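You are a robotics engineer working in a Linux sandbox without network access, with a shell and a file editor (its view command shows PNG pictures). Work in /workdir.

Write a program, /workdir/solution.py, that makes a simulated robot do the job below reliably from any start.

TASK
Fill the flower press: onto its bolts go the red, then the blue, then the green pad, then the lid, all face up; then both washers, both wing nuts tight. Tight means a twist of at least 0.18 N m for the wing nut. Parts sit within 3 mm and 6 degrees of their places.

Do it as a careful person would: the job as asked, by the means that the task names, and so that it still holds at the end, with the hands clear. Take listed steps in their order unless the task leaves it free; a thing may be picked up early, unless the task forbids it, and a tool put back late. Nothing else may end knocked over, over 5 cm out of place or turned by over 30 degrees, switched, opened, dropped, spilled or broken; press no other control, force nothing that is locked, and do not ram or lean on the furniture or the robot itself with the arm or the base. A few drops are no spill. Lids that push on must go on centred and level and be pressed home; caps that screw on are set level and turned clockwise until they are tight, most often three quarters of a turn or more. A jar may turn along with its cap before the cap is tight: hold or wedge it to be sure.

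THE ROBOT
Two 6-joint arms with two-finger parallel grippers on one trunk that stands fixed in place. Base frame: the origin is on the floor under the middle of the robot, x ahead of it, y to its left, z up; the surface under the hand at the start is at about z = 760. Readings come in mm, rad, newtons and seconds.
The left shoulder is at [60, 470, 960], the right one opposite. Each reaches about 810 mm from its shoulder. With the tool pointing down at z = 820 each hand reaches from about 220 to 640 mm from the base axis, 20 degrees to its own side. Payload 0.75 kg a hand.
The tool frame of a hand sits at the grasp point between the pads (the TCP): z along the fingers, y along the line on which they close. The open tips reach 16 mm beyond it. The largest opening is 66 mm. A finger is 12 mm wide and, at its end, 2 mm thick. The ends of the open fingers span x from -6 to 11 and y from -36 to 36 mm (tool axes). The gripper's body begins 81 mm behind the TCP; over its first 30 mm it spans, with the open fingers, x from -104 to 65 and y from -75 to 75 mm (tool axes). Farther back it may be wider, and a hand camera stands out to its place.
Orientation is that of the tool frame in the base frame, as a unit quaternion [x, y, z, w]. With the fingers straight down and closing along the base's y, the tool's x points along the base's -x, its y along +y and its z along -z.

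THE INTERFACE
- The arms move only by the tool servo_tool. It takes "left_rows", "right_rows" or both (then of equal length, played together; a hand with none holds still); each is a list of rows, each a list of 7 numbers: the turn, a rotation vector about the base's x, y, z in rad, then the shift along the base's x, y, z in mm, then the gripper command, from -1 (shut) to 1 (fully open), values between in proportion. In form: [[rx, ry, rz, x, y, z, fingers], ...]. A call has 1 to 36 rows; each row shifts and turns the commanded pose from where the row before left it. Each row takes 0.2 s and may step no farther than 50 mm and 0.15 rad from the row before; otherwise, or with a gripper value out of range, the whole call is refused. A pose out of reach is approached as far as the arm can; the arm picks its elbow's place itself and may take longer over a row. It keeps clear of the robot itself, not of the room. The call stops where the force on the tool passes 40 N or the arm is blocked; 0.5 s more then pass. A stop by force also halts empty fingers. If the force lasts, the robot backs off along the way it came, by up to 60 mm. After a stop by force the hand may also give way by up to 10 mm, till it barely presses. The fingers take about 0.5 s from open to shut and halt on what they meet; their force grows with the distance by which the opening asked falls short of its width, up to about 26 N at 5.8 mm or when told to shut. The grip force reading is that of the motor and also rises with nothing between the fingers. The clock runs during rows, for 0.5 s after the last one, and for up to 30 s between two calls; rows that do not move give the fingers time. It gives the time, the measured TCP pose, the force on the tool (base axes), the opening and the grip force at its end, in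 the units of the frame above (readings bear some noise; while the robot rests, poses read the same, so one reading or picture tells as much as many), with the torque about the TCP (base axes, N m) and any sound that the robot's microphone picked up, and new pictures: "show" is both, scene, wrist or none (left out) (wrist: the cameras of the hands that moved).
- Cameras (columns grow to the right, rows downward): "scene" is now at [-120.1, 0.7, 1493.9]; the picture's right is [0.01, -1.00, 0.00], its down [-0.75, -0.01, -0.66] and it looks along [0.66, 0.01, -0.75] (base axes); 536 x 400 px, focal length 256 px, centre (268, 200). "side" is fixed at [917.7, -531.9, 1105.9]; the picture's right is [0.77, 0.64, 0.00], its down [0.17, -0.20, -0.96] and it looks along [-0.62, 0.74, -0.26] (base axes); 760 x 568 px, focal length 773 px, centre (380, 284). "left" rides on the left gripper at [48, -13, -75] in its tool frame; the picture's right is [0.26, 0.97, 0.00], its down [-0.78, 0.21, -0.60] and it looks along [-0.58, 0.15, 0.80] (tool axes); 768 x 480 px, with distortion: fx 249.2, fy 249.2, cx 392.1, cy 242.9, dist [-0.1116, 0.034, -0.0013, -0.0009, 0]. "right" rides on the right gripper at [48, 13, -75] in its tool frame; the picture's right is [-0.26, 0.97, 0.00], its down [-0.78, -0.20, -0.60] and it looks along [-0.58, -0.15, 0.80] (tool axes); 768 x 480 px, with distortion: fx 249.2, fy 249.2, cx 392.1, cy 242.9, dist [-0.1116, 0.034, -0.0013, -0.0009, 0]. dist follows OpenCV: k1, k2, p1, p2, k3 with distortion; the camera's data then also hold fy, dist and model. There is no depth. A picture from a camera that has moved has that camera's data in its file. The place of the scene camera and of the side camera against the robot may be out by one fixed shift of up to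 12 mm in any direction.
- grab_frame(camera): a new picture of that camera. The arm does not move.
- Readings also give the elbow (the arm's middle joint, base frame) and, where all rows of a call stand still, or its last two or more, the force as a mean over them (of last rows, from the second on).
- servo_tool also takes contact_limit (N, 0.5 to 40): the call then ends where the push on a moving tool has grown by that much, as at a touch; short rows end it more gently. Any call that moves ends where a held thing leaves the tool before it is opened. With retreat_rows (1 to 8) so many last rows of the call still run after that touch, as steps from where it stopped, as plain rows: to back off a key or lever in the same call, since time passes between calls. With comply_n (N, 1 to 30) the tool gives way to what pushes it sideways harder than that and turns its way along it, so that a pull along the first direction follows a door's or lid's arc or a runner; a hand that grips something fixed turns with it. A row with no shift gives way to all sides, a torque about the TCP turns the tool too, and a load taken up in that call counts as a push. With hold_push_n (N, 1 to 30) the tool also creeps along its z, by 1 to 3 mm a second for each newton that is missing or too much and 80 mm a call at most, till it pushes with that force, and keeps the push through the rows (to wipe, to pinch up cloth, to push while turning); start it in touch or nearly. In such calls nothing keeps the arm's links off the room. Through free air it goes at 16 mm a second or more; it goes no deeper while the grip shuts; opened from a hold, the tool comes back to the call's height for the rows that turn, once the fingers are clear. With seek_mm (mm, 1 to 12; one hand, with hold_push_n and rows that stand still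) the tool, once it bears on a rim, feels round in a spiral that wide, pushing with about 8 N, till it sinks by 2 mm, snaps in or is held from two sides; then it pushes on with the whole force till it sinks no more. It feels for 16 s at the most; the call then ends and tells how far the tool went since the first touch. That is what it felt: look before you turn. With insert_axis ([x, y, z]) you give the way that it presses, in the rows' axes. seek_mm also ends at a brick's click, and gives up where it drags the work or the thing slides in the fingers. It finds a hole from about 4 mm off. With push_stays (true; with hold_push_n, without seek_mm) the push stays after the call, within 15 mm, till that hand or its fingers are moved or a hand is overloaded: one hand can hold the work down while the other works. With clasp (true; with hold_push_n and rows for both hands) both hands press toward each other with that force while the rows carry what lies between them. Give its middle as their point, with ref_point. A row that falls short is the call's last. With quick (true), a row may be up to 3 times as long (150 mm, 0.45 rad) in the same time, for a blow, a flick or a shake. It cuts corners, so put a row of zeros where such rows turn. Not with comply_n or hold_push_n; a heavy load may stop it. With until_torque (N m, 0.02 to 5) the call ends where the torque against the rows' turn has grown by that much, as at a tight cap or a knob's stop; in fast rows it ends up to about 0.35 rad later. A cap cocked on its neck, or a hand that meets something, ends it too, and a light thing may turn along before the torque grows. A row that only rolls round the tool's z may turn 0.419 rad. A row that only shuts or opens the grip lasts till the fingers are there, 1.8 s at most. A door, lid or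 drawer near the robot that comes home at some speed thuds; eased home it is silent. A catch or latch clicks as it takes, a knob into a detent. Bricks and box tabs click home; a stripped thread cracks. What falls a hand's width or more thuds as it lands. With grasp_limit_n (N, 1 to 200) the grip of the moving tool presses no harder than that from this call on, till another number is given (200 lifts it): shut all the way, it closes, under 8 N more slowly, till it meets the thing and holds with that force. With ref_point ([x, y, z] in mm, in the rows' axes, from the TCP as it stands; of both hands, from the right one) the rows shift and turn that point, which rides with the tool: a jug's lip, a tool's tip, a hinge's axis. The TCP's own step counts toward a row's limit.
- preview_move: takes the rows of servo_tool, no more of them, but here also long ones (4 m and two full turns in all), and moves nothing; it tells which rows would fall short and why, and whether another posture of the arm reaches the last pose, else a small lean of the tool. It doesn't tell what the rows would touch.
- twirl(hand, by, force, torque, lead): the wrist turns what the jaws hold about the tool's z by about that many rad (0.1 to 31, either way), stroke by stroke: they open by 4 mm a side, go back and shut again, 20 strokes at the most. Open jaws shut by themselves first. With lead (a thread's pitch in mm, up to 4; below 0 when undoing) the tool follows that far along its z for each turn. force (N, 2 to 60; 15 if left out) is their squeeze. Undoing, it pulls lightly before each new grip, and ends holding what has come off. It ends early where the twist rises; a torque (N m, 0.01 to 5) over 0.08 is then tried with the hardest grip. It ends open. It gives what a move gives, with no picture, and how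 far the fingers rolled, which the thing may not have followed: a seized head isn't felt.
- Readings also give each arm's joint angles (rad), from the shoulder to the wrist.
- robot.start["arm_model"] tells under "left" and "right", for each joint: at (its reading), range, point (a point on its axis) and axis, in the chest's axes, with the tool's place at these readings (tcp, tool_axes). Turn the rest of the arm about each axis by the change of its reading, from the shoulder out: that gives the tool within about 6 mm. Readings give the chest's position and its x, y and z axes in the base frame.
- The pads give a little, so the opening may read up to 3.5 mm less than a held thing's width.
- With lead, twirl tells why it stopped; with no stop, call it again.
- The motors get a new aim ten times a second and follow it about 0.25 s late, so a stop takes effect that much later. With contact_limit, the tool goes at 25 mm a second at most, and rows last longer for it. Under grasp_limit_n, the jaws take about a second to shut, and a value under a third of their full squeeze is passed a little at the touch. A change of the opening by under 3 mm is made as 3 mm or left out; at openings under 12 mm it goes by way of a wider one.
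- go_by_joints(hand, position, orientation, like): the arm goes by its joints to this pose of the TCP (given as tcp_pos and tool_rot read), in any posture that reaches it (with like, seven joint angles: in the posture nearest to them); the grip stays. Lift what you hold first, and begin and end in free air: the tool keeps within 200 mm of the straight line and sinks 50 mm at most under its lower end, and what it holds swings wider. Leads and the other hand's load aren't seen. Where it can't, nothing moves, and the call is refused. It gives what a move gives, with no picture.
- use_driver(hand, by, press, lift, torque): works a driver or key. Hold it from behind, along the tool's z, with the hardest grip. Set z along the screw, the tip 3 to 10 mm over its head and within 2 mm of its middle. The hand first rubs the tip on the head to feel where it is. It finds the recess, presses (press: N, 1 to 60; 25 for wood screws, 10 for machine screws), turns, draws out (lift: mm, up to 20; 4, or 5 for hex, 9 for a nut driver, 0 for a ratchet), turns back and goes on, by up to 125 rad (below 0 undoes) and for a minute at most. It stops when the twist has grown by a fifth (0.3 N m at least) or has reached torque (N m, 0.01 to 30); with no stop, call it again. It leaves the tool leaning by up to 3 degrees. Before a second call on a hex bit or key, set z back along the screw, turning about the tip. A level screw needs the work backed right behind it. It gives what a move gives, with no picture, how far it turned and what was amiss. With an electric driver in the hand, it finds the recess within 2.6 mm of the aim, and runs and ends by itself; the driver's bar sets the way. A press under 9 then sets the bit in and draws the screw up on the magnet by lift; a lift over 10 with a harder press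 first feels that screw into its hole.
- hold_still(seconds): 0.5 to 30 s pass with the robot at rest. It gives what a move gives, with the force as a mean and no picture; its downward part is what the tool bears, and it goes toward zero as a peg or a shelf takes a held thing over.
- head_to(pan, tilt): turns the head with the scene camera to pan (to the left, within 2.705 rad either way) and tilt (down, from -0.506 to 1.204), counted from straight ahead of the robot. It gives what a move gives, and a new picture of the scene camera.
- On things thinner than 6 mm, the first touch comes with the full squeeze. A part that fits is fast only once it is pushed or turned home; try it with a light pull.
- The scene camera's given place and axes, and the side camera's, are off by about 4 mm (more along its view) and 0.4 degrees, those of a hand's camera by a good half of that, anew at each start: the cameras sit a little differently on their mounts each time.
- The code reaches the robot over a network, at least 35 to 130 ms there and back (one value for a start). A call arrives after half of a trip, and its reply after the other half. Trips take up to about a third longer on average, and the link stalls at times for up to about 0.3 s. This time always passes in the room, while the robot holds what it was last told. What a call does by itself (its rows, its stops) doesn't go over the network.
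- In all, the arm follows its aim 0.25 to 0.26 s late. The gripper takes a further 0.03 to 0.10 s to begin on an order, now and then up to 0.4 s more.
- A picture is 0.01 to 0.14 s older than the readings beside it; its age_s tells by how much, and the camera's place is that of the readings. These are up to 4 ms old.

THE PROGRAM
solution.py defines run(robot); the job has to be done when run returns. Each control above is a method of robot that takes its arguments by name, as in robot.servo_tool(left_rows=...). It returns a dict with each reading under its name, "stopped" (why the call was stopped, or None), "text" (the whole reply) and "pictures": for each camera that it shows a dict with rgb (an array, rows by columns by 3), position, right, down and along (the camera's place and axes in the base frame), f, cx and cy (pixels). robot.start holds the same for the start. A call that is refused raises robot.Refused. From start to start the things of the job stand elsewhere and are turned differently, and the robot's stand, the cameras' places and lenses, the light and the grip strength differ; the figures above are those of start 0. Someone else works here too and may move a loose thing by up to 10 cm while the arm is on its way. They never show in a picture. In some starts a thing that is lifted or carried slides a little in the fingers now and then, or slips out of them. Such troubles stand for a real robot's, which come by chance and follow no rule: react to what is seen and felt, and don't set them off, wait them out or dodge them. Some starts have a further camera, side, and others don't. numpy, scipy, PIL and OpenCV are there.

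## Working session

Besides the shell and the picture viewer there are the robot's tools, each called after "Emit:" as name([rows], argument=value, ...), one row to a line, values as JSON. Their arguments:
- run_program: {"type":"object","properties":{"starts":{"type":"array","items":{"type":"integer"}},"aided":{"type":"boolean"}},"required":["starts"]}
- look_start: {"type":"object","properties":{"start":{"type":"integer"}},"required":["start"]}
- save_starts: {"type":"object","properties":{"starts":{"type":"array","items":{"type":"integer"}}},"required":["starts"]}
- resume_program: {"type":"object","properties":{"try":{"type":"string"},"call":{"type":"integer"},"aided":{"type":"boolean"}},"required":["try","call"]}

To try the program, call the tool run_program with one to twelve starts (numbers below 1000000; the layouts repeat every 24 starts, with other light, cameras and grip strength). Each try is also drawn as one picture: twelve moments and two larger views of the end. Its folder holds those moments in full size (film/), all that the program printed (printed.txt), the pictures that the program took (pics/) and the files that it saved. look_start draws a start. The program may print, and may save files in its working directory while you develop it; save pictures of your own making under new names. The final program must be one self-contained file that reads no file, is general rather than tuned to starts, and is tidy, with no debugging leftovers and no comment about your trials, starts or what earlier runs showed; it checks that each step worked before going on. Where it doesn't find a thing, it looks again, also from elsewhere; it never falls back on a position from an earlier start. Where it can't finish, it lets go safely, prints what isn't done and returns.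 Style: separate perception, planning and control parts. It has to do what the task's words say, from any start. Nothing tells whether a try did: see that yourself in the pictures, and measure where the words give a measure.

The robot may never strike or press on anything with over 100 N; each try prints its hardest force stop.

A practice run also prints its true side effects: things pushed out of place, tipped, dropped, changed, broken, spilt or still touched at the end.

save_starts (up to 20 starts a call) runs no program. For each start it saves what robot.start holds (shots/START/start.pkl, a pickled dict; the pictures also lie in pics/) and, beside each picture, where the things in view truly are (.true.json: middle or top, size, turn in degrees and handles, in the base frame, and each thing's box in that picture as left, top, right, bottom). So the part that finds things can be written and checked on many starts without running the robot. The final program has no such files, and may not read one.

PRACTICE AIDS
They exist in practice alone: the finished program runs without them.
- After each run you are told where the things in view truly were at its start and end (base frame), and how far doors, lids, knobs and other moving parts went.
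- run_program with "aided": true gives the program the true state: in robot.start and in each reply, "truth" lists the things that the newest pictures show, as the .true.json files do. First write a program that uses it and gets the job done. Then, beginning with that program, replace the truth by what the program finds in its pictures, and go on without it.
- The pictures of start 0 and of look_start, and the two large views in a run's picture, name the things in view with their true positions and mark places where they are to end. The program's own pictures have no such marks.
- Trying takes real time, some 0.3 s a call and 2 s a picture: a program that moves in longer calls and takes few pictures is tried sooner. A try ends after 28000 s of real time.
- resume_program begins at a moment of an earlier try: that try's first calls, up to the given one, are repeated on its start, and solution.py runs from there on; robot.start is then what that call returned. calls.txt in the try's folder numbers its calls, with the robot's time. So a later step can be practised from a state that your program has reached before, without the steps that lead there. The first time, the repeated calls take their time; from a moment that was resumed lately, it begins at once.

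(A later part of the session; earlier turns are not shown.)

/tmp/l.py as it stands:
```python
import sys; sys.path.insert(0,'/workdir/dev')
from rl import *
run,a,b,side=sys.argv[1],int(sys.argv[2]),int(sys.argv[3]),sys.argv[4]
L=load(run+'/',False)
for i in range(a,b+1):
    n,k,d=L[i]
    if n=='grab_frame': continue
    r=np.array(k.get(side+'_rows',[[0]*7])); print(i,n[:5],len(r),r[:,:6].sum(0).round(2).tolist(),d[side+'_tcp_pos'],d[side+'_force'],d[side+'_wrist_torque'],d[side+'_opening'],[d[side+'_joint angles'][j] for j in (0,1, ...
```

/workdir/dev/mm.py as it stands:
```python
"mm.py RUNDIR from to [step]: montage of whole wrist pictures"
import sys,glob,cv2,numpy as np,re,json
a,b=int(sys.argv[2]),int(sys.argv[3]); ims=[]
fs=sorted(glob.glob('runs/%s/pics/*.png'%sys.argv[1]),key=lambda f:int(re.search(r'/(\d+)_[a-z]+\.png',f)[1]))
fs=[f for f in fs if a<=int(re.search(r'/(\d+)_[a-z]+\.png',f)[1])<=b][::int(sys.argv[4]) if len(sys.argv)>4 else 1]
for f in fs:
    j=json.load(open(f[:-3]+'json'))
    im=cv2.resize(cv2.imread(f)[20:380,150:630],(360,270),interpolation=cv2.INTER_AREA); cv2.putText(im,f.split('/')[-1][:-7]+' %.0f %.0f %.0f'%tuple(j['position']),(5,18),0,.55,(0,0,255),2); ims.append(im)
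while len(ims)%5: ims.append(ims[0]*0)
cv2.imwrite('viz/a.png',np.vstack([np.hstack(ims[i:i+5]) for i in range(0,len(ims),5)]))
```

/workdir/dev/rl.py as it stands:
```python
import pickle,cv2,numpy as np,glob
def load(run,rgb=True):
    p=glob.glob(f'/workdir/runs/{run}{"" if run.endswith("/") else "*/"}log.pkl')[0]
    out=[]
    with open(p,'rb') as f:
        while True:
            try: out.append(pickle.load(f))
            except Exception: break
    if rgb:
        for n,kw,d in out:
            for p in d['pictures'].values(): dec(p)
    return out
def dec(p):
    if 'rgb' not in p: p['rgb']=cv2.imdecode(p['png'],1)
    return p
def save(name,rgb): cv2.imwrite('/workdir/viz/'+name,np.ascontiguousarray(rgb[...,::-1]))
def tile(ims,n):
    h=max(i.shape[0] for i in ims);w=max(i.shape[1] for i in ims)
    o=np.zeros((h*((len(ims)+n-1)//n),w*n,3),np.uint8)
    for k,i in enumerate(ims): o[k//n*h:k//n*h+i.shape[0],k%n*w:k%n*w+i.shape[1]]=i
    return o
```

View /workdir/viz/a.png

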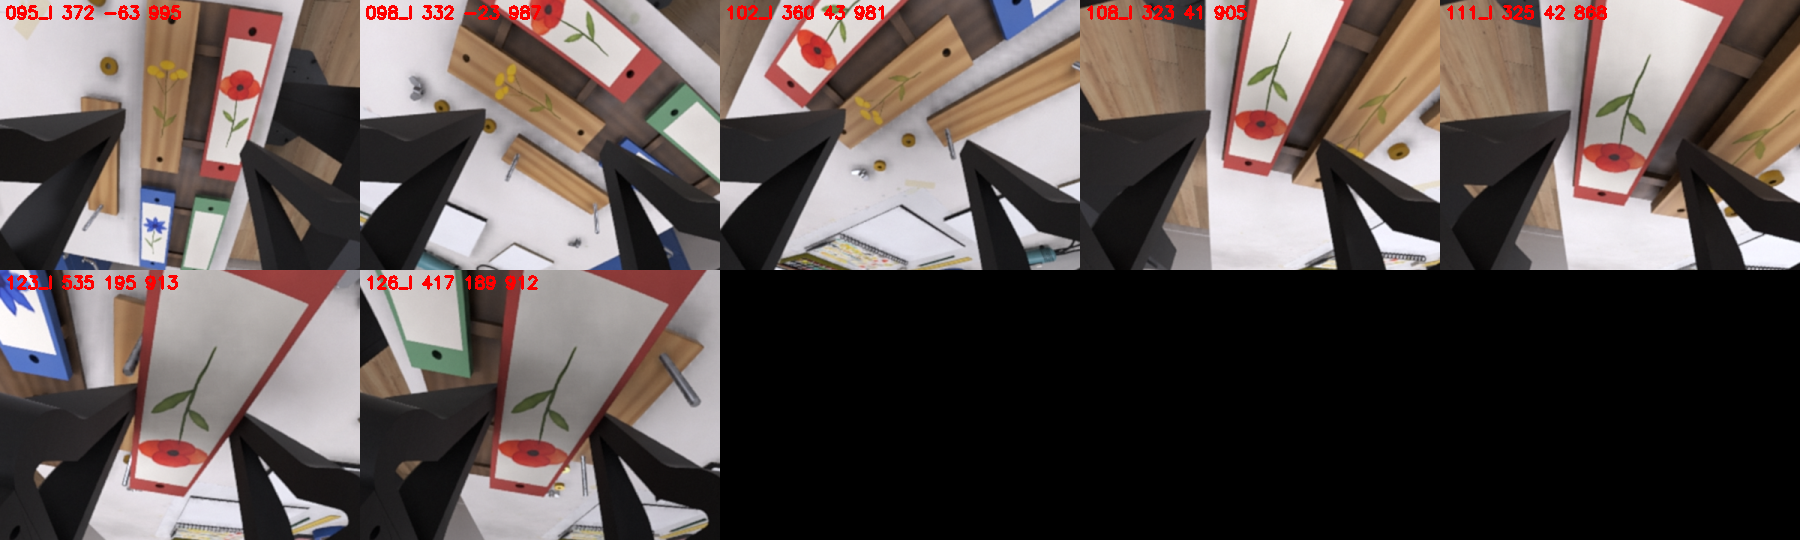

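```bash
cd /workdir; python3 dev/mm.py 065_start325 123 170; python3 /tmp/l.py 065_start325 98 118 left
```

```text
99 servo 18 [-0.0, 0.01, -0.0, -118.46, -5.75, -6.73] [423.4, 124.1, 849.9] [2.6, -2.1, -0.3] [0.05, 0.07, 0.0] 49.0 [0.674, 0.562, 1.491, 0.265, 0.984, -1.121] 
100 hold_ 1 [0, 0, 0, 0, 0, 0] [423.3, 124.1, 849.8] [3.1, -1.4, 0.0] [0.02, 0.06, -0.02] 49.0 [0.674, 0.56, 1.491, 0.265, 0.984, -1.121] 
102 servo 24 [0.0, -0.01, -0.0, 78.53, -52.32, 1.34] [501.2, 72.8, 846.6] [2.1, -2.3, -0.2] [-0.01, 0.01, 0.01] 49.0 [0.663, 0.92, 0.831, 0.218, 1.283, -1.056] 
103 servo 4 [-0.0, -0.0, 0.0, 0.39, -0.26, -2.44] [500.8, 72.1, 842.3] [-1.1, 1.2, -0.6] [-0.03, -0.08, -0.01] 49.0 [0.663, 0.92, 0.848, 0.223, 1.262, -1.063] 
104 servo 4 [-0.0, -0.0, -0.0, 0.44, -0.21, 0.07] [501.3, 71.9, 842.5] [1.5, -1.0, -0.7] [0.05, 0.03, -0.03] 49.0 [0.663, 0.92, 0.848, 0.222, 1.26, -1.058] 
105 servo 4 [-0.0, -0.0, -0.0, 0.23, -0.4, 0.28] [501.2, 71.7, 842.9] [-3.2, 0.8, -0.4] [0.0, 0.02, -0.04] 49.0 [0.663, 0.918, 0.846, 0.222, 1.26, -1.058] 
106 servo 4 [0.0, -0.0, 0.0, 0.27, 0.15, 0.51] [501.5, 71.9, 843.0] [1.1, -0.9, -0.6] [0.04, 0.08, -0.03] 49.0 [0.665, 0.918, 0.846, 0.215, 1.26, -1.058] 
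107 servo 13 [0.02, 0.02, -0.0, -2.2, 1.2, -13.02] [499.5, 73.0, 832.7] [-1.9, 1.3, -0.9] [-0.03, 0.02, -0.01] 49.0 [0.665, 0.934, 0.85, 0.216, 1.257, -1.059] 
108 hold_ 1 [0, 0, 0, 0, 0, 0] [499.6, 73.0, 832.9] [-1.7, 1.1, -0.4] [-0.06, -0.06, 0.01] 49.0 [0.665, 0.934, 0.848, 0.216, 1.257, -1.059] 
110 servo 9 [-0.0, -0.0, -0.0, 0.29, -0.79, -4.05] [499.2, 73.0, 826.4] [-3.3, 1.8, 0.5] [-0.1, -0.04, 0.0] 49.0 [0.667, 0.939, 0.862, 0.216, 1.239, -1.063] 
111 hold_ 1 [0, 0, 0, 0, 0, 0] [499.1, 72.9, 826.7] [-2.7, 2.4, -1.1] [-0.05, -0.05, -0.05] 49.0 [0.667, 0.939, 0.86, 0.216, 1.241, -1.063] 
113 servo 15 [0.0, -0.0, -0.0, 1.55, -1.46, -35.6] [499.5, 70.8, 791.0] [-3.0, 1.2, 0.0] [-0.06, -0.11, 0.01] 49.0 [0.668, 0.995, 0.874, 0.225, 1.171, -1.082] 
114 servo 4 [0.0, 0.0, 0.0, 0.0, 0.0, 0.0] [499.7, 71.7, 791.7] [-2.6, 1.8, -1.0] [-0.02, -0.06, 0.02] 60.8 [0.667, 0.995, 0.873, 0.225, 1.176, -1.082] 
115 servo 11 [-0.0, 0.0, -0.0, -1.76, 0.57, 46.26] [500.4, 72.0, 835.1] [5.9, -3.6, 0.3] [0.04, 0.07, 0.02] 60.8 [0.667, 0.937, 0.834, 0.215, 1.269, -1.063] 
116 hold_ 1 [0, 0, 0, 0, 0, 0] [499.4, 72.6, 834.9] [-1.4, 0.5, -1.5] [-0.07, -0.08, 0.03] 60.8 [0.667, 0.937, 0.834, 0.215, 1.272, -1.063] 
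118 servo 9 [0.16, -0.2, -0.27, 2.03, 16.2, 74.71] [504.6, 85.7, 913.6] [3.0, -2.6, 0.0] [-0.01, 0.06, -0.02] 60.8 [0.712, 0.827, 0.768, 0.0, 1.412, -1.26] 
```

View /workdir/viz/a.png

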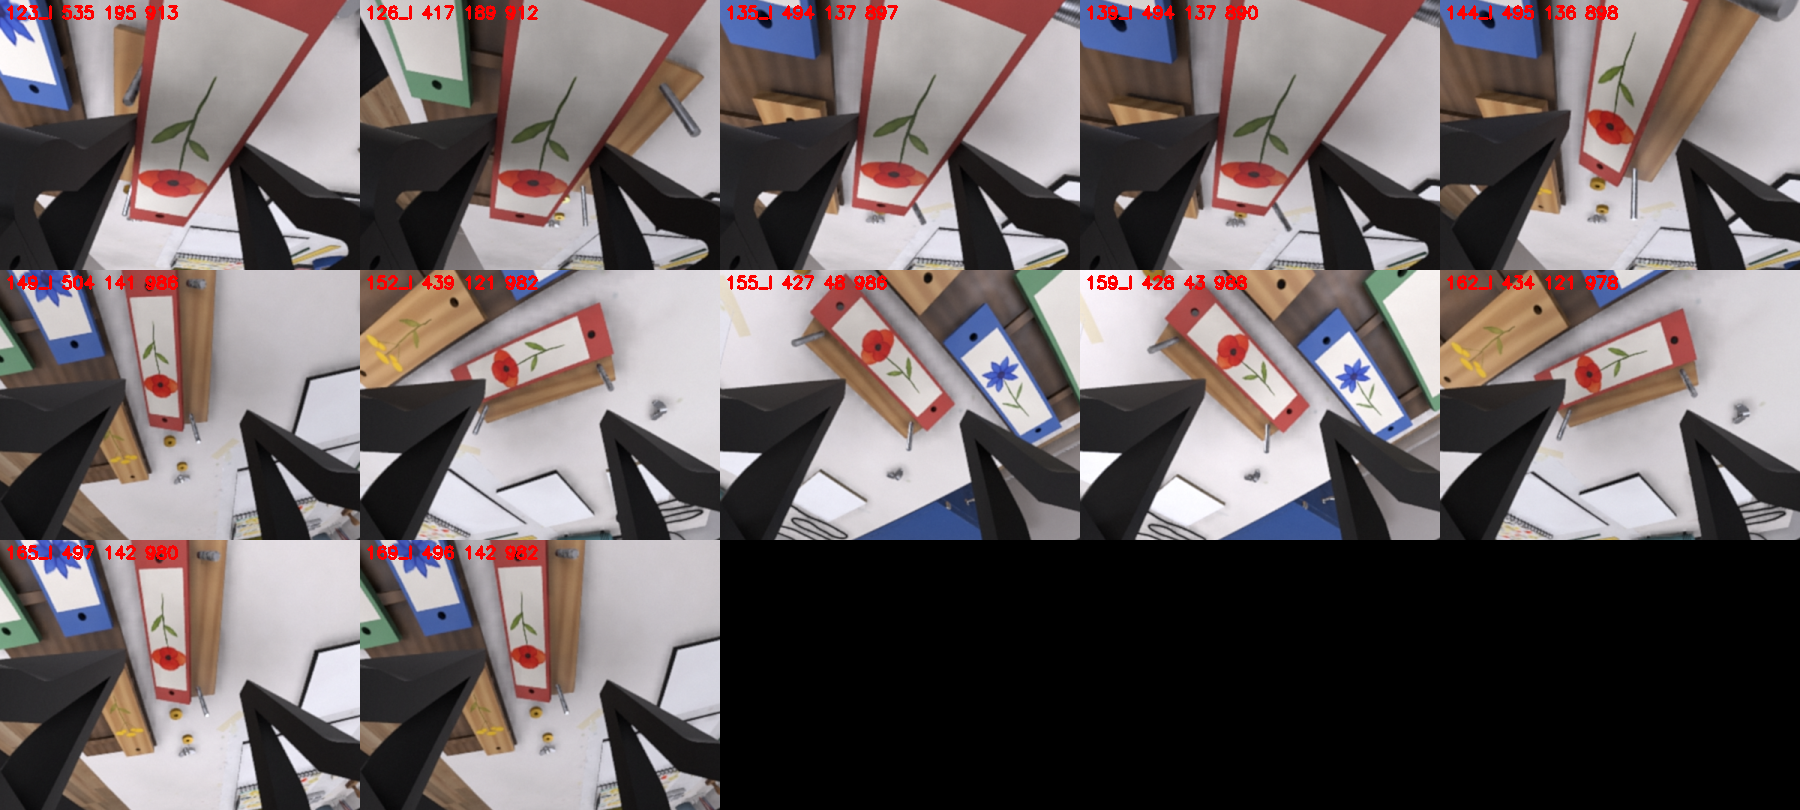

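```bash
cd /workdir; cat src/45_planning.py src/46_planner.py
```

```text
# ======================================================================================
# Planning 1: ways to grip
# ======================================================================================

Goal = namedtuple("Goal", "pose cost")
SLAB_OPENING = 61
LYING_LEANS = *range(-35, 46, 5), 48, 51


class Grip(namedtuple("Grip", "tool opening widths cost bear", defaults=[0.0])):
    """The tool's pose, the opening beforehand, the range of openings that mean a good hold, what speaks against it,
    and how much farther down to aim so that the fingertips bear on the table."""

    def above(self, height):
        """A pose on the way in, with the part in the plane midway between the fingers."""
        return shifted(self.tool, unit(UP - self.tool[:3, 1] * self.tool[2, 1]) * height)


def hand_axes(azimuth, lean=0.0, roll=0.0):
    """Fingers down, then leaning toward the azimuth; the camera is on the far side from it, low if lean > 0."""
    return turn(UP * azimuth) @ turn(-Y_AXIS * lean) @ np.diag([-1.0, 1.0, -1.0]) @ turn(UP * roll)


def pinch(point, axes, floor):
    """The tool pose that has the point midway between the fingers and their lowest corner at the height `floor`."""
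    depth = (point[2] - floor - FINGER_CUTS[0, 1] * abs(axes[2, 0])) / -axes[2, 2]
    return pose(point + axes @ (UP * depth - FINGERTIP), axes)


def held_widths(width):
    return width - 4.0, width + 1.8


def width_grips(part, alongs, leans):
    """A slab across its width, if there is room with the fingertips past its lower face.
    With a slight lean the camera sees both holes."""
    T = part.pose if part.pose[2, 2] > 0 else part.shape.turned_over(part.pose)
    return [Grip(T @ pinch(part.shape.middle / 2 + X_AXIS * along, hand_axes(azimuth, lean * DEG), floor), SLAB_OPENING,
                 held_widths(SLAB_WIDTH), cost + ((lean - 15) / 25) ** 2 + ((abs(along) - alongs[0]) / 25) ** 2)
            for floor, cost in ((-4.5, 0), (1.2, 1), (4.5, 8)) for azimuth in (0, np.pi) for lean in leans for along in alongs]


def slab_grips(part):
    return width_grips(part, (0, -10, 10, -20, 20, -35, 35, -60, 60), range(-30, 41, 5))


def stacking_grips(part):
    """For a slab that is to go over the bolts: from a hand that leans far, it hides them."""
    return [grip._replace(cost=grip.cost + 5 * ramp(-grip.tool[2, 0], np.sin(30 * DEG), np.sin(38 * DEG)))
            for grip in slab_grips(part)]


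def end_grips(part):
    """A slab near one end, to turn it over like a page."""
    return [grip._replace(cost=grip.cost / 3) for grip in width_grips(part, (55, -55), range(-55, 56, 5))]


def edge_grips(part):
    """A slab that leans steeply, by the faces at its upper edge; the jaws may have to turn it into line."""
    shape, upper, grips = part.shape, np.sign(part.pose[2, 1]), []
    for along, askew, depth, azimuth, lean in itertools.product(range(-80, 81, 20), (0, -18, 18), (16, 8), (0, np.pi), (-25, 0, 25, 40)):
        frame = part.pose @ pose((along, upper * (SLAB_WIDTH - depth) / 2, shape.height / 2), turn(-X_AXIS * upper * (90 + askew) * DEG))
        grips.append(Grip(frame @ pinch(np.zeros(3), hand_axes(azimuth, lean * DEG), -depth / 2), round(shape.height + depth + 6),
                          (shape.height - 4, shape.height + 5), (along / 60) ** 2 + (askew / 18) ** 2 + (lean / 35) ** 2 + 32 / depth))
    return grips


def upright_grips(part):
    """A flat washer by its rim, or a standing nut by its hub."""
    is_nut = isinstance(part.shape, Nut)
    return [Grip(part.pose @ pinch(UP * 5.5, hand_axes(azimuth * DEG, lean * DEG), 2.0 if is_nut and not lean else 1.0),
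                 round(part.shape.width + 15), held_widths(part.shape.width), (lean / 30) ** 2)
            for azimuth in range(0, 360, 180 if is_nut else 15) for lean in (0, 10, 20, 28, 35, 42, -10, -20, -28, -35)]


def askew_grips(part):
    """A standing nut by its hub from another side, only to move it; the fingers turn its wings out of their way."""
    return [Grip(part.pose @ pinch(UP * 5.5, hand_axes((side + askew) * DEG, lean * DEG), 1.0), round(part.shape.size + 6),
                 (part.shape.width - 4, part.shape.width + 8), 1 + (lean / 30) ** 2 + (askew / 35) ** 2)
            for side in (0, 180) for askew in (-25, 25, -45, 45, -60, 60) for lean in LYING_LEANS]


def hub_grips(part):
    """Straight down, so that the wrist can turn the nut."""
    return [grip for grip in upright_grips(part) if not grip.cost]


def span_grips(part):
    """A lying part where it is widest, so that leaning the hand over sets it upright. A nut may have one wing down:
    the hand tilts a little to that side, and the low corners of the fingers go to the wings' tips."""
    shape, T, grips = part.shape, part.pose, []
    foot = np.append(apply(T, shape.waist)[:2], apply(T, shape.hull)[:, 2].min())
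    level = unit(np.cross(UP, T[:3, 2]))
    roll = np.cross(level, T[:3, 0]) * np.sign(T[:3, 0] @ level) * isinstance(shape, Nut)
    for azimuth, lean in itertools.product((-90, 90), LYING_LEANS):
        axes = turn(roll / 4) @ hand_axes(azimuth_of(level) + azimuth * DEG, lean * DEG)
        tips = (foot - unit(axes[:, 0] * [1, 1, 0]) * 5.3 * np.sin(2.5 * lean * DEG)
                + UP * (1.2 + np.abs(axes[2, :2]) @ [6, shape.size / 2]))
        grips.append(Grip(pose(tips - axes @ FINGERTIP, axes), round(shape.size + 10), held_widths(shape.size), (lean / 45) ** 2, 4.0))
    return grips


def axis_grips(part):
    """A lying part along its axis, only to bring it nearer; the fingers turn it into line."""
    shape, T = part.shape, part.pose
    length, low = shape.hull[:, 2].max(), apply(T, shape.hull)[:, 2].min()
    return [Grip(pinch(apply(T, UP * length / 2), hand_axes(azimuth_of(T[:3, 2]) + (side + askew) * DEG, lean * DEG), low + 1.2),
                 round(length + 24), (shape.height - 4, length + 8), (lean / 45) ** 2 + (askew / 20) ** 2)
            for side in (-90, 90) for askew in (0, -12, 12, -24, 24) for lean in LYING_LEANS]


def press_grips(part, bolt=None):
    """By the sides of the base, clear of the bolts and of a hand that works on the given one."""
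    grips, skin = [], gripper(FULL_OPENING).skin
    for along, azimuth, lean in itertools.product(range(-70, 71, 10), (0, np.pi), (-36, -30, -20, 20, 30, 38, 45)):
        tool = pinch(np.array([along, 0, 8.0]), hand_axes(azimuth, lean * DEG), 2.5)
        points = apply(tool, skin)
        body = points[skin[:, 2] < -60]
        gap = min(part.shape.gap(body).min(), Sweep().gap(points - bolt.foot).min() if bolt else np.inf)
        if gap > 5:
            grips.append(Grip(part.pose @ tool, SLAB_OPENING, (SLAB_WIDTH - 4, SLAB_WIDTH + 3),
                              ramp(gap, 15, 5) + (along / 120) ** 2))
    return grips


def hub_tool(hub, azimuth):
    """The pose of a hand that is to turn a nut whose underside is at the point `hub`."""
    return pinch(hub + UP * 5, hand_axes(azimuth), hub[2] + 2.5)


# ======================================================================================
# Planning 2: which arm, which grip, where to, and by which way
# ======================================================================================

OUTWARD = {"left": 1, "right": -1}
HOPELESS = 25.0                                     # no plan may cost more
OVERHEAD = TABLE_Z + 90                             # above all things of the job
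STROKE_END = {"left": -45 * DEG, "right": -135 * DEG}       # of the last joint; keeps the hand's back outward
WRIST_TURN = 160 * DEG
EASY_REACH = 550.0                                  # from the shoulder, for a hand that points straight down


class Move(namedtuple("Move", "arm part grips_for choice goal cost")):
    """An arm is to take a part to the pose `goal`."""

    @property
    def grip(self):
        """The chosen grip, for the part as it is now believed to lie."""
        return self.grips_for(self.part)[self.choice]


# A move as it was tried: which way the fingers pointed, and the point where the part was to go.
Attempt = namedtuple("Attempt", "arm part direction target")


def least_gap(points, obstacles, margin=0.0):
    return np.min(gaps_to(points, obstacles) - margin)


def turned_goals(T, count, cost=0.0):
    return [Goal(T @ level_pose(0, 0, 0, 2 * np.pi * i / count), cost) for i in range(count)]


class Planner:
    def __init__(self, scene, arms):
        self.scene, self.arms, self.failures = scene, arms, []

    def other(self, arm):
        return next(other for other in self.arms.values() if other is not arm)

    def other_hand(self, arm):
        return gripper(round(self.other(arm).opening)), self.other(arm).tool

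    # ---- What a pose costs

    @staticmethod
    def strain(arm, tool):
        """Grows toward the limits of the arm's reach and of its wrist, and as the hand's body nears the table."""
        slack, height = arm.kin.slack(tool), apply(tool, Gripper.BODY_CORNERS)[:, 2].min() - TABLE_Z
        q = arm.kin.solve(tool, 0.13) if slack > 9 and height > 4 else None
        if q is None or arm.kin.solve(shifted(tool, UP * 55)) is None:
            return np.inf
        return (1.5 * ramp(slack, 45, 10) ** 2 + 1.5 * ramp(height, 26, 4) ** 2 + ramp(q[4], 0.75, 0.25)
                + ramp(abs(q[3]), 0.9, 2.0) + 0.5 * ramp(np.abs(arm.kin.limits - q[:, None]).min(), 0.3, 0.0) + 0.05 * abs(q[5]))

    def crowding(self, arm, tool, opening, but=None):
        """Grows as the hand nears a thing; the fingertips may graze what is right under them."""
        skin = gripper(opening).skin
        points, back = apply(tool, skin), FINGERTIP[2] - skin[:, 2]
        obstacles = self.scene.obstacles(but) + [self.other_hand(arm)] * self.other(arm).holds_press
        gap = least_gap(points + np.outer(back < 60, 4 * UP), obstacles, 0.03 * back)
        return np.inf if gap < 0.5 or points[:, 2].min() < TABLE_Z - 2 else 2.5 * ramp(gap, 5, 0.5) ** 2

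    def pinches_more(self, grip, part):
        """Would the closing fingers catch something besides the part?"""
        swept = np.linspace(*(finger_corners(FINGER_CUTS[:1], grip.opening, side) for side in (-1, 1)), 14).reshape(-1, 3)
        return least_gap(apply(grip.tool, swept) + UP * 2, self.scene.obstacles(part)) < 0

    # ---- Choosing a move

    def best_goal(self, arm, part, hold, opening, goals, bound=HOPELESS):
        """The goal that is cheapest for a part held at the pose `hold` in the tool's frame, with its whole cost."""
        best, to_tool = None, invert(hold)
        options = [Goal(goal.pose, goal.cost + self.strain(arm, goal.pose @ to_tool)) for goal in goals if goal.cost < bound]
        for T, cost in sorted(options, key=lambda goal: goal.cost)[:12]:
            if cost < bound:
                cost += self.crowding(arm, T @ to_tool, opening, part)
            if cost < bound:
                best, bound = Goal(T, cost), cost - 0.03
        return best

    def _distrust(self, arm, part, grip, goals):
        """Grows with each failed attempt of this kind, so that the next one is made another way."""
        return 0.7 * sum(failure.arm is arm and failure.part is part and failure.direction @ grip.tool[:3, 2] > 0.99
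                         and any(flat_distance(failure.target, goal.pose[:3, 3]) < 25 for goal in goals)
                         for failure in self.failures) ** 2

    def choose(self, arms, part, grips_for, goals, bound=HOPELESS):
        """The cheapest way for one of the arms to take the part to one of the goals, or None."""
        best, cheapest, grips = None, min((goal.cost for goal in goals), default=HOPELESS), grips_for(part)
        picks = [(grip.cost + self.strain(arm, grip.tool) + self._distrust(arm, part, grip, goals), arm, i)
                 for arm in arms for i, grip in enumerate(grips)]
        for cost, arm, i in sorted(picks, key=lambda pick: pick[0]):
            if cost + cheapest < bound and not self.pinches_more(grips[i], part):
                tool, opening = grips[i][:2]
                cost += self.crowding(arm, tool, opening, part)
                goal = self.best_goal(arm, part, invert(tool) @ part.pose, opening, goals, bound - cost)
                if goal:
                    best, bound = Move(arm, part, grips_for, i, goal.pose, cost + goal.cost), cost + goal.cost - 0.03
        return best

    # ---- Places to put things

    def _working_y(self, arm):
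        """How far toward its own side the arm needs the press in order to turn a nut."""
        shoulder = arm.kin.shoulder
        aside = np.sqrt(max(EASY_REACH ** 2 - (self.scene.press.middle[0] - shoulder[0]) ** 2, 200 ** 2))
        return shoulder[1] - OUTWARD[arm.side] * (aside + BOLT_X)

    def waiting_room(self, points, worker):
        """How far the worker's nut would be, at these points, from where the press slides and the other hand holds it."""
        press, sign = self.scene.press, OUTWARD[worker.side]
        x, y = press.middle[:2]
        ends = {arm.side: OUTWARD[arm.side] * max(OUTWARD[arm.side] * np.array([y, self._working_y(arm)]))
                for arm in self.arms.values()}
        half_x, half_y = np.abs(press.pose[:2, :2]) @ [SLAB_LENGTH / 2, SLAB_WIDTH / 2]
        from_lane = np.maximum.reduce([np.abs(points[..., 0] - x) - half_x, points[..., 1] - ends["left"] - half_y,
                                       ends["right"] - half_y - points[..., 1]])
        return np.minimum(from_lane, flat_distance(points, (x, self._working_y(worker) - sign * BOLT_X, 0)) - 150)

    def free_spots(self, part, carrier, user):
        """A few roomy points of the table or the rack, each with a cost, where `carrier` can leave a small part for `user`.
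        They keep near the rack, because white things farther back look like bare table."""
        scene, inland = self.scene, ndimage.distance_transform_edt(self.scene.table) * AREA_CELL
        safe = (inland > 30) & ((AREA[..., 0] < scene.rack[0, 3] + 205) | (flat_distance(AREA, part.middle) < 15))
        bays = apply(scene.rack, Rack.bays)
        points, inland = np.vstack([AREA[safe], bays]), np.append(inland[safe], np.full(len(bays), 60))
        room = np.append(scene.distance_to_things(part)[safe], gaps_to(bays + UP * 10, scene.things(part)))
        cost = (3 * ramp(room, 55, 25) ** 2 + 3 * ramp(inland, 75, 30) ** 2 + flat_distance(points, part.middle) / 500
                + np.maximum(flat_distance(points, user.kin.shoulder) - EASY_REACH + 10, 0) / 20
                + (np.maximum(flat_distance(points, carrier.kin.shoulder) - EASY_REACH - 50, 0) / 40) ** 2)
        if part in scene.nuts:
            cost += (8 if carrier is user else 1) * ramp(self.waiting_room(points, user), 52, 32)
        cost[room < 25] = np.inf
        spots = []
        while len(spots) < 5 and cost.min() < HOPELESS:
            spots.append((points[cost.argmin()], cost.min()))
            cost += 6 * ramp(flat_distance(points, spots[-1][0]), 75, 15) ** 2
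        return spots

    def _rising_cost(self, arm, part, T):
        """What it will cost to take a part that lies at T with the hand leaning toward its top, so as to stand it up."""
        grips = [grip for grip in span_grips(Part(part.name, part.shape, T)) if grip.tool[:3, 2] @ T[:3, 2] < -0.45]
        costs = [(self.strain(arm, grip.tool), grip) for grip in grips[::2]]
        return min([6] + [cost + self.crowding(arm, grip.tool, grip.opening, part) for cost, grip in costs if cost < 6])

    def table_goals(self, part, carrier, user, attitudes):
        """The attitudes, which are goals about the origin, turned every way on free spots."""
        goals = [Goal(level_pose(*point, yaw * DEG) @ T, cost + extra + 3 * (carrier is not user))
                 for point, cost in self.free_spots(part, carrier, user) for T, extra in attitudes for yaw in range(0, 360, 30)]
        return [Goal(T, cost + (T[2, 2] < 0.5 and self._rising_cost(user, part, T))) for T, cost in goals]

    def relay(self, part, user):
        """The cheapest move that gets a small part upright or at least nearer to `user`, or None."""
        shape = part.shape
        if tilt_of(part.pose) < 35 * DEG:
            ways = [(grips_for, [Goal(np.eye(4), 0)]) for grips_for in (upright_grips, askew_grips)[:1 + isinstance(shape, Nut)]]
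        else:
            as_it_lies = Goal(shifted(part.pose, -np.append(part.middle[:2], apply(part.pose, shape.hull)[:, 2].min())), 7)
            sense = np.sign(part.pose[2, 1])
            tipped = [Goal(shape.resting(0, sense * tip * DEG), cost) for tip, cost in ((0, 0), (10, 0.2), (19, 0.9), (27, 2.5))]
            if tilt_of(part.pose) > 105 * DEG:
                tipped.append(Goal(shape.resting(0, sense * np.pi / 2), 4))
            ways = [(span_grips, tipped + [as_it_lies]), (axis_grips, [as_it_lies])]
        best = None
        for (grips_for, attitudes), arm in itertools.product(ways, (user, self.other(user))):
            goals = self.table_goals(part, arm, user, attitudes)
            best = self.choose([arm], part, grips_for, goals, best.cost if best else HOPELESS) or best
        return best

    def _slab_places(self, slab):
        """Goals for a slab to lie face up on the rack."""
        places = [self.scene.rack @ pose(place) for place in Rack.places]
        return [goal for T in places if least_gap(apply(T, slab.shape.skin), self.scene.things(slab)) > 3
                for goal in turned_goals(T, 2, flat_distance(T[:3, 3], self.scene.press.middle) / 300)]

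    def relay_slab(self, slab):
        """The cheapest move to the rack that leaves a slab face up or, failing that, better placed; or None."""
        places, tilt = self._slab_places(slab), tilt_of(slab.pose)
        elsewhere = [Goal(T, cost) if tilt < np.pi / 2 else Goal(slab.shape.turned_over(T), cost + 12)
                     for T, cost in places if flat_distance(T[:3, 3], slab.middle) > 30 or np.sin(tilt) > 0.2]
        ways = [(slab_grips, elsewhere)]
        if abs(slab.pose[2, 1]) > 0.45:
            ways.append((edge_grips, [Goal(hinged(T, Y_AXIS * side * SLAB_WIDTH / 2, -X_AXIS * side * roll * DEG), cost + (roll - 40) / 20)
                                      for T, cost in places for side in (-1, 1) for roll in (40, 50, 60, 68)]))
        if tilt > 130 * DEG:
            ways.append((end_grips, [Goal(hinged(T, X_AXIS * end * SLAB_LENGTH / 2, Y_AXIS * end * pitch * DEG), cost + (pitch - 60) / 8)
                                     for T, cost in places for end in (-1, 1) for pitch in (60, 70, 80)]))
        moves = (self.choose(self.arms.values(), slab, *way) for way in ways)
        return min(filter(None, moves), key=lambda move: move.cost, default=None)

    def can_slide(self, goal):
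        """Is the press's straight way to the goal free, and on the table?"""
        press = self.scene.press
        step, obstacles = step_between(press.pose, goal), self.scene.obstacles(press)
        edge = shell(Prism.board(SLAB_LENGTH, SLAB_WIDTH, 3, 7))
        enough = min(12.0, least_gap(apply(press.pose, edge), obstacles) - 3)
        swept = np.vstack([apply(nudged(press.pose, step * share), edge) for share in (0.2, 0.5, 1.0)])
        return least_gap(swept, obstacles) > enough and self.scene.on_table(swept).mean() > 0.98

    def slide(self, goals):
        """The cheapest move that slides the press to one of the goals, or None."""
        return self.choose(self.arms.values(), self.scene.press, press_grips, [goal for goal in goals if self.can_slide(goal.pose)])

    def way_home(self, home):
        """The slide that leaves the press nearest to its home, yet clear of the rack; or None."""
        now = self.scene.press.pose
        return self.slide([Goal(shifted(nudged(now, step_between(now, home) * share), X_AXIS * back), 15 * (1 - share) + back / 12)
                           for share in (1, 0.9, 0.75, 0.5) for back in (0, 8, 16, 24)])

    def make_room(self, plan):
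        """The shortest slide of the press after which `plan` finds a move, or None."""
        press, now = self.scene.press, self.scene.press.pose
        for x, y in sorted(itertools.product((0, -12, -25, 15, 40), range(-200, 201, 40)), key=np.linalg.norm)[1:]:
            move = self.slide([Goal(shifted(now, (x, y, 0)), 0)])
            if move:
                press.pose = shifted(now, 0.85 * np.array([x, y, 0]))
                helps, press.pose = plan(), now
                if helps:
                    return move
        return None

    def press_goals(self, worker, bolt, home):
        """Poses of the press, near its home, in which `worker` can turn a nut on the bolt."""
        now, goals = self.scene.press.pose, []
        askew = wrap(yaw_of(self.scene.rack) - yaw_of(home), np.pi)
        for x, y, share in itertools.product(range(-48, 13, 12), range(-220, 221, 10), (0, 0.5, 1)):
            T = nudged(home, np.array([x, y, 0, 0, 0, share * askew]))
            tool = self.stroke_start(worker, apply(T, bolt.tip))
            cost = (flat_distance(T[:3, 3], now[:3, 3]) + flat_distance(T[:3, 3], home[:3, 3])) / 200 + abs(share * askew)
            if worker.kin.slack(tool) > 22:
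                goals.append(Goal(T, cost + 2 * self.strain(worker, tool)))
        free = (goal for goal in sorted(goals, key=lambda goal: goal.cost) if goal.cost < HOPELESS and self.can_slide(goal.pose))
        return list(itertools.islice(free, 60))

    # ---- Strokes that turn a nut

    @staticmethod
    def azimuth_at(arm, point, wrist):
        """Which way a hand faces that points straight down at a point with its last joint at `wrist`."""
        return azimuth_of(point - arm.kin.shoulder - arm.kin.stand) + wrist + arm.kin.sense * arm.kin.offsets[5]

    def stroke_start(self, arm, hub):
        return hub_tool(hub, self.azimuth_at(arm, hub, STROKE_END[arm.side] + np.pi))

    def stroke(self, arm, tool, hub, angle):
        """The joint path that turns a pose by the angle about the upright through `hub`."""
        turns = np.linspace(0, angle, int(abs(angle) / 0.14) + 2)[1:]
        return [self.joints(arm, pose(hub, turn(UP * part)) @ shifted(tool, -hub), [0]) for part in turns]

    # ---- Paths

    @staticmethod
    def joints(arm, tool, leeway=(0, 2, 5, 10, 20, 35, -10, -30)):
        """Joint angles for the pose or, if it is out of reach, for one that is nearer by some of the leeway."""
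        inward = unit((arm.kin.shoulder - tool[:3, 3]) * [1, 1, 0])
        for distance in leeway:
            q = arm.kin.solve(shifted(tool, inward * distance), 0.03)
            if q is not None:
                return q
        raise Setback("a pose is out of the %s arm's reach" % arm.side)

    def line(self, arm, start, end):
        step = step_between(start, end)
        count = int(max(np.linalg.norm(step[:3]) / 8, np.linalg.norm(step[3:]) / 0.05)) + 1
        return [self.joints(arm, nudged(start, step * (i + 1) / count)) for i in range(count)]

    def route(self, arm, tool, floor=0.0):
        """Joint paths up, across and down to a pose, as low as the things on the way allow but not under `floor`."""
        skin = gripper(round(max(arm.opening, arm.fingers))).skin[::3]
        if arm.load:
            skin = np.vstack([skin, apply(arm.load.hold, arm.load.part.shape.skin)])
        obstacles = self.scene.obstacles() + [self.other_hand(arm)]

        def raised(T, height):
            return shifted(T, UP * max(0.0, height - apply(T, skin)[:, 2].min()))

        best, widest = None, -np.inf
        for height in np.unique(np.maximum(TABLE_Z + np.array([35, 60, 84, 104, 135, 190]), floor)):
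            start, end = raised(arm.tool, height), raised(tool, height)
            try:
                first, last = self.joints(arm, start), self.joints(arm, end)
                count = int(np.abs((last - first) * [600, 500, 400, 220, 220, 130]).max() / 18) + 2
                across = [self.joints(arm, raised(arm.kin.tool(q), height)) for q in np.linspace(first, last, count)]
                legs = self.line(arm, arm.tool, start), across, self.line(arm, end, tool)
            except Setback:
                continue
            gap = least_gap(np.vstack([apply(arm.kin.tool(q), skin) for q in across]), obstacles)
            if gap > widest + 1:
                best, widest = legs, gap
            if gap > 12:
                break
        if widest < 2:
            raise Setback("the %s hand has no free way" % arm.side)
        return best

    # ---- Where to look from

    @staticmethod
    def viewpoint(arm, camera, point, distance, axes, slant=0.14, floor=OVERHEAD):
        """A pose with about these axes that shows the point from a distance; it leans as far as reach demands."""
        outward, skin = unit((point - arm.kin.shoulder) * [1, 1, 0]), gripper(FULL_OPENING).skin
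        for lean in np.arange(0, 61, 3) * DEG:
            R = turn(np.cross(outward, UP) * lean) @ axes
            T = pose(point - R @ (camera.mount[:3, 3] + unit([-slant, 0, 1]) * distance), R)
            T = shifted(T, UP * max(0.0, floor + 8 - apply(T, skin)[:, 2].min()))
            if arm.kin.solve(T, 0.12) is not None and arm.kin.slack(T) > 22:
                return T
        return None

    def close_viewpoints(self, arm, camera, part, point, low):
        """Poses all around that show the place from overhead or from low down, the clearest first."""
        points, clear = point + circle(10) * min(0.5 * part.shape.size, 70), camera.clear_pixels(FULL_OPENING)
        blockers, options = self.scene.things(part) + [self.other_hand(arm)], []
        distance, floor = (135, point[2] + 22) if low else (185 if part.shape.small else 215, OVERHEAD)
        for wrist in np.array([-35, 35, 100, -100, 0] if low else [0, 70, -70, 135, -135]) * DEG:
            T = self.viewpoint(arm, camera, point, distance, hand_axes(self.azimuth_at(arm, point, wrist)), 0.3, floor)
            if T is not None and self.crowding(arm, T, FULL_OPENING) < 0.1:
                options.append((round(camera.sees(T @ camera.mount, points, clear, blockers).mean() * 3), T))
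        return [T for _, T in sorted(options, key=lambda option: -option[0])]

    def peeks(self, arm, camera, tool, points):
        """Two poses beside this one from which the camera sees the points past the load, from different sides."""
        clear, shape, options = camera.clear_pixels(arm.opening), arm.load.part.shape, []
        for radius, direction in itertools.product((20, 35, 50) if shape.small else (20, 35, 50, 70, 95, 120), circle(16)):
            T = shifted(tool, radius * direction)
            if arm.kin.solve(T) is not None and least_gap(apply(T, gripper(FULL_OPENING).skin), [self.other_hand(arm)]) > 8:
                place = T @ camera.mount
                shown = camera.sees(place, points, clear, [(shape, T @ arm.load.hold)]).mean()
                options.append((4 * shown - radius / 150, (place[:3, 3] - points.mean(0))[:2], T))
        if not options:
            raise Setback("there is no room to look at the bolts")
        _, sight, first = max(options, key=lambda option: option[0])
        sideways = unit(sight)[::-1] * [1, -1]
        return [max(options, key=lambda option: option[0] + min(abs(option[1] @ sideways) / 60, 1))[2], first]
```

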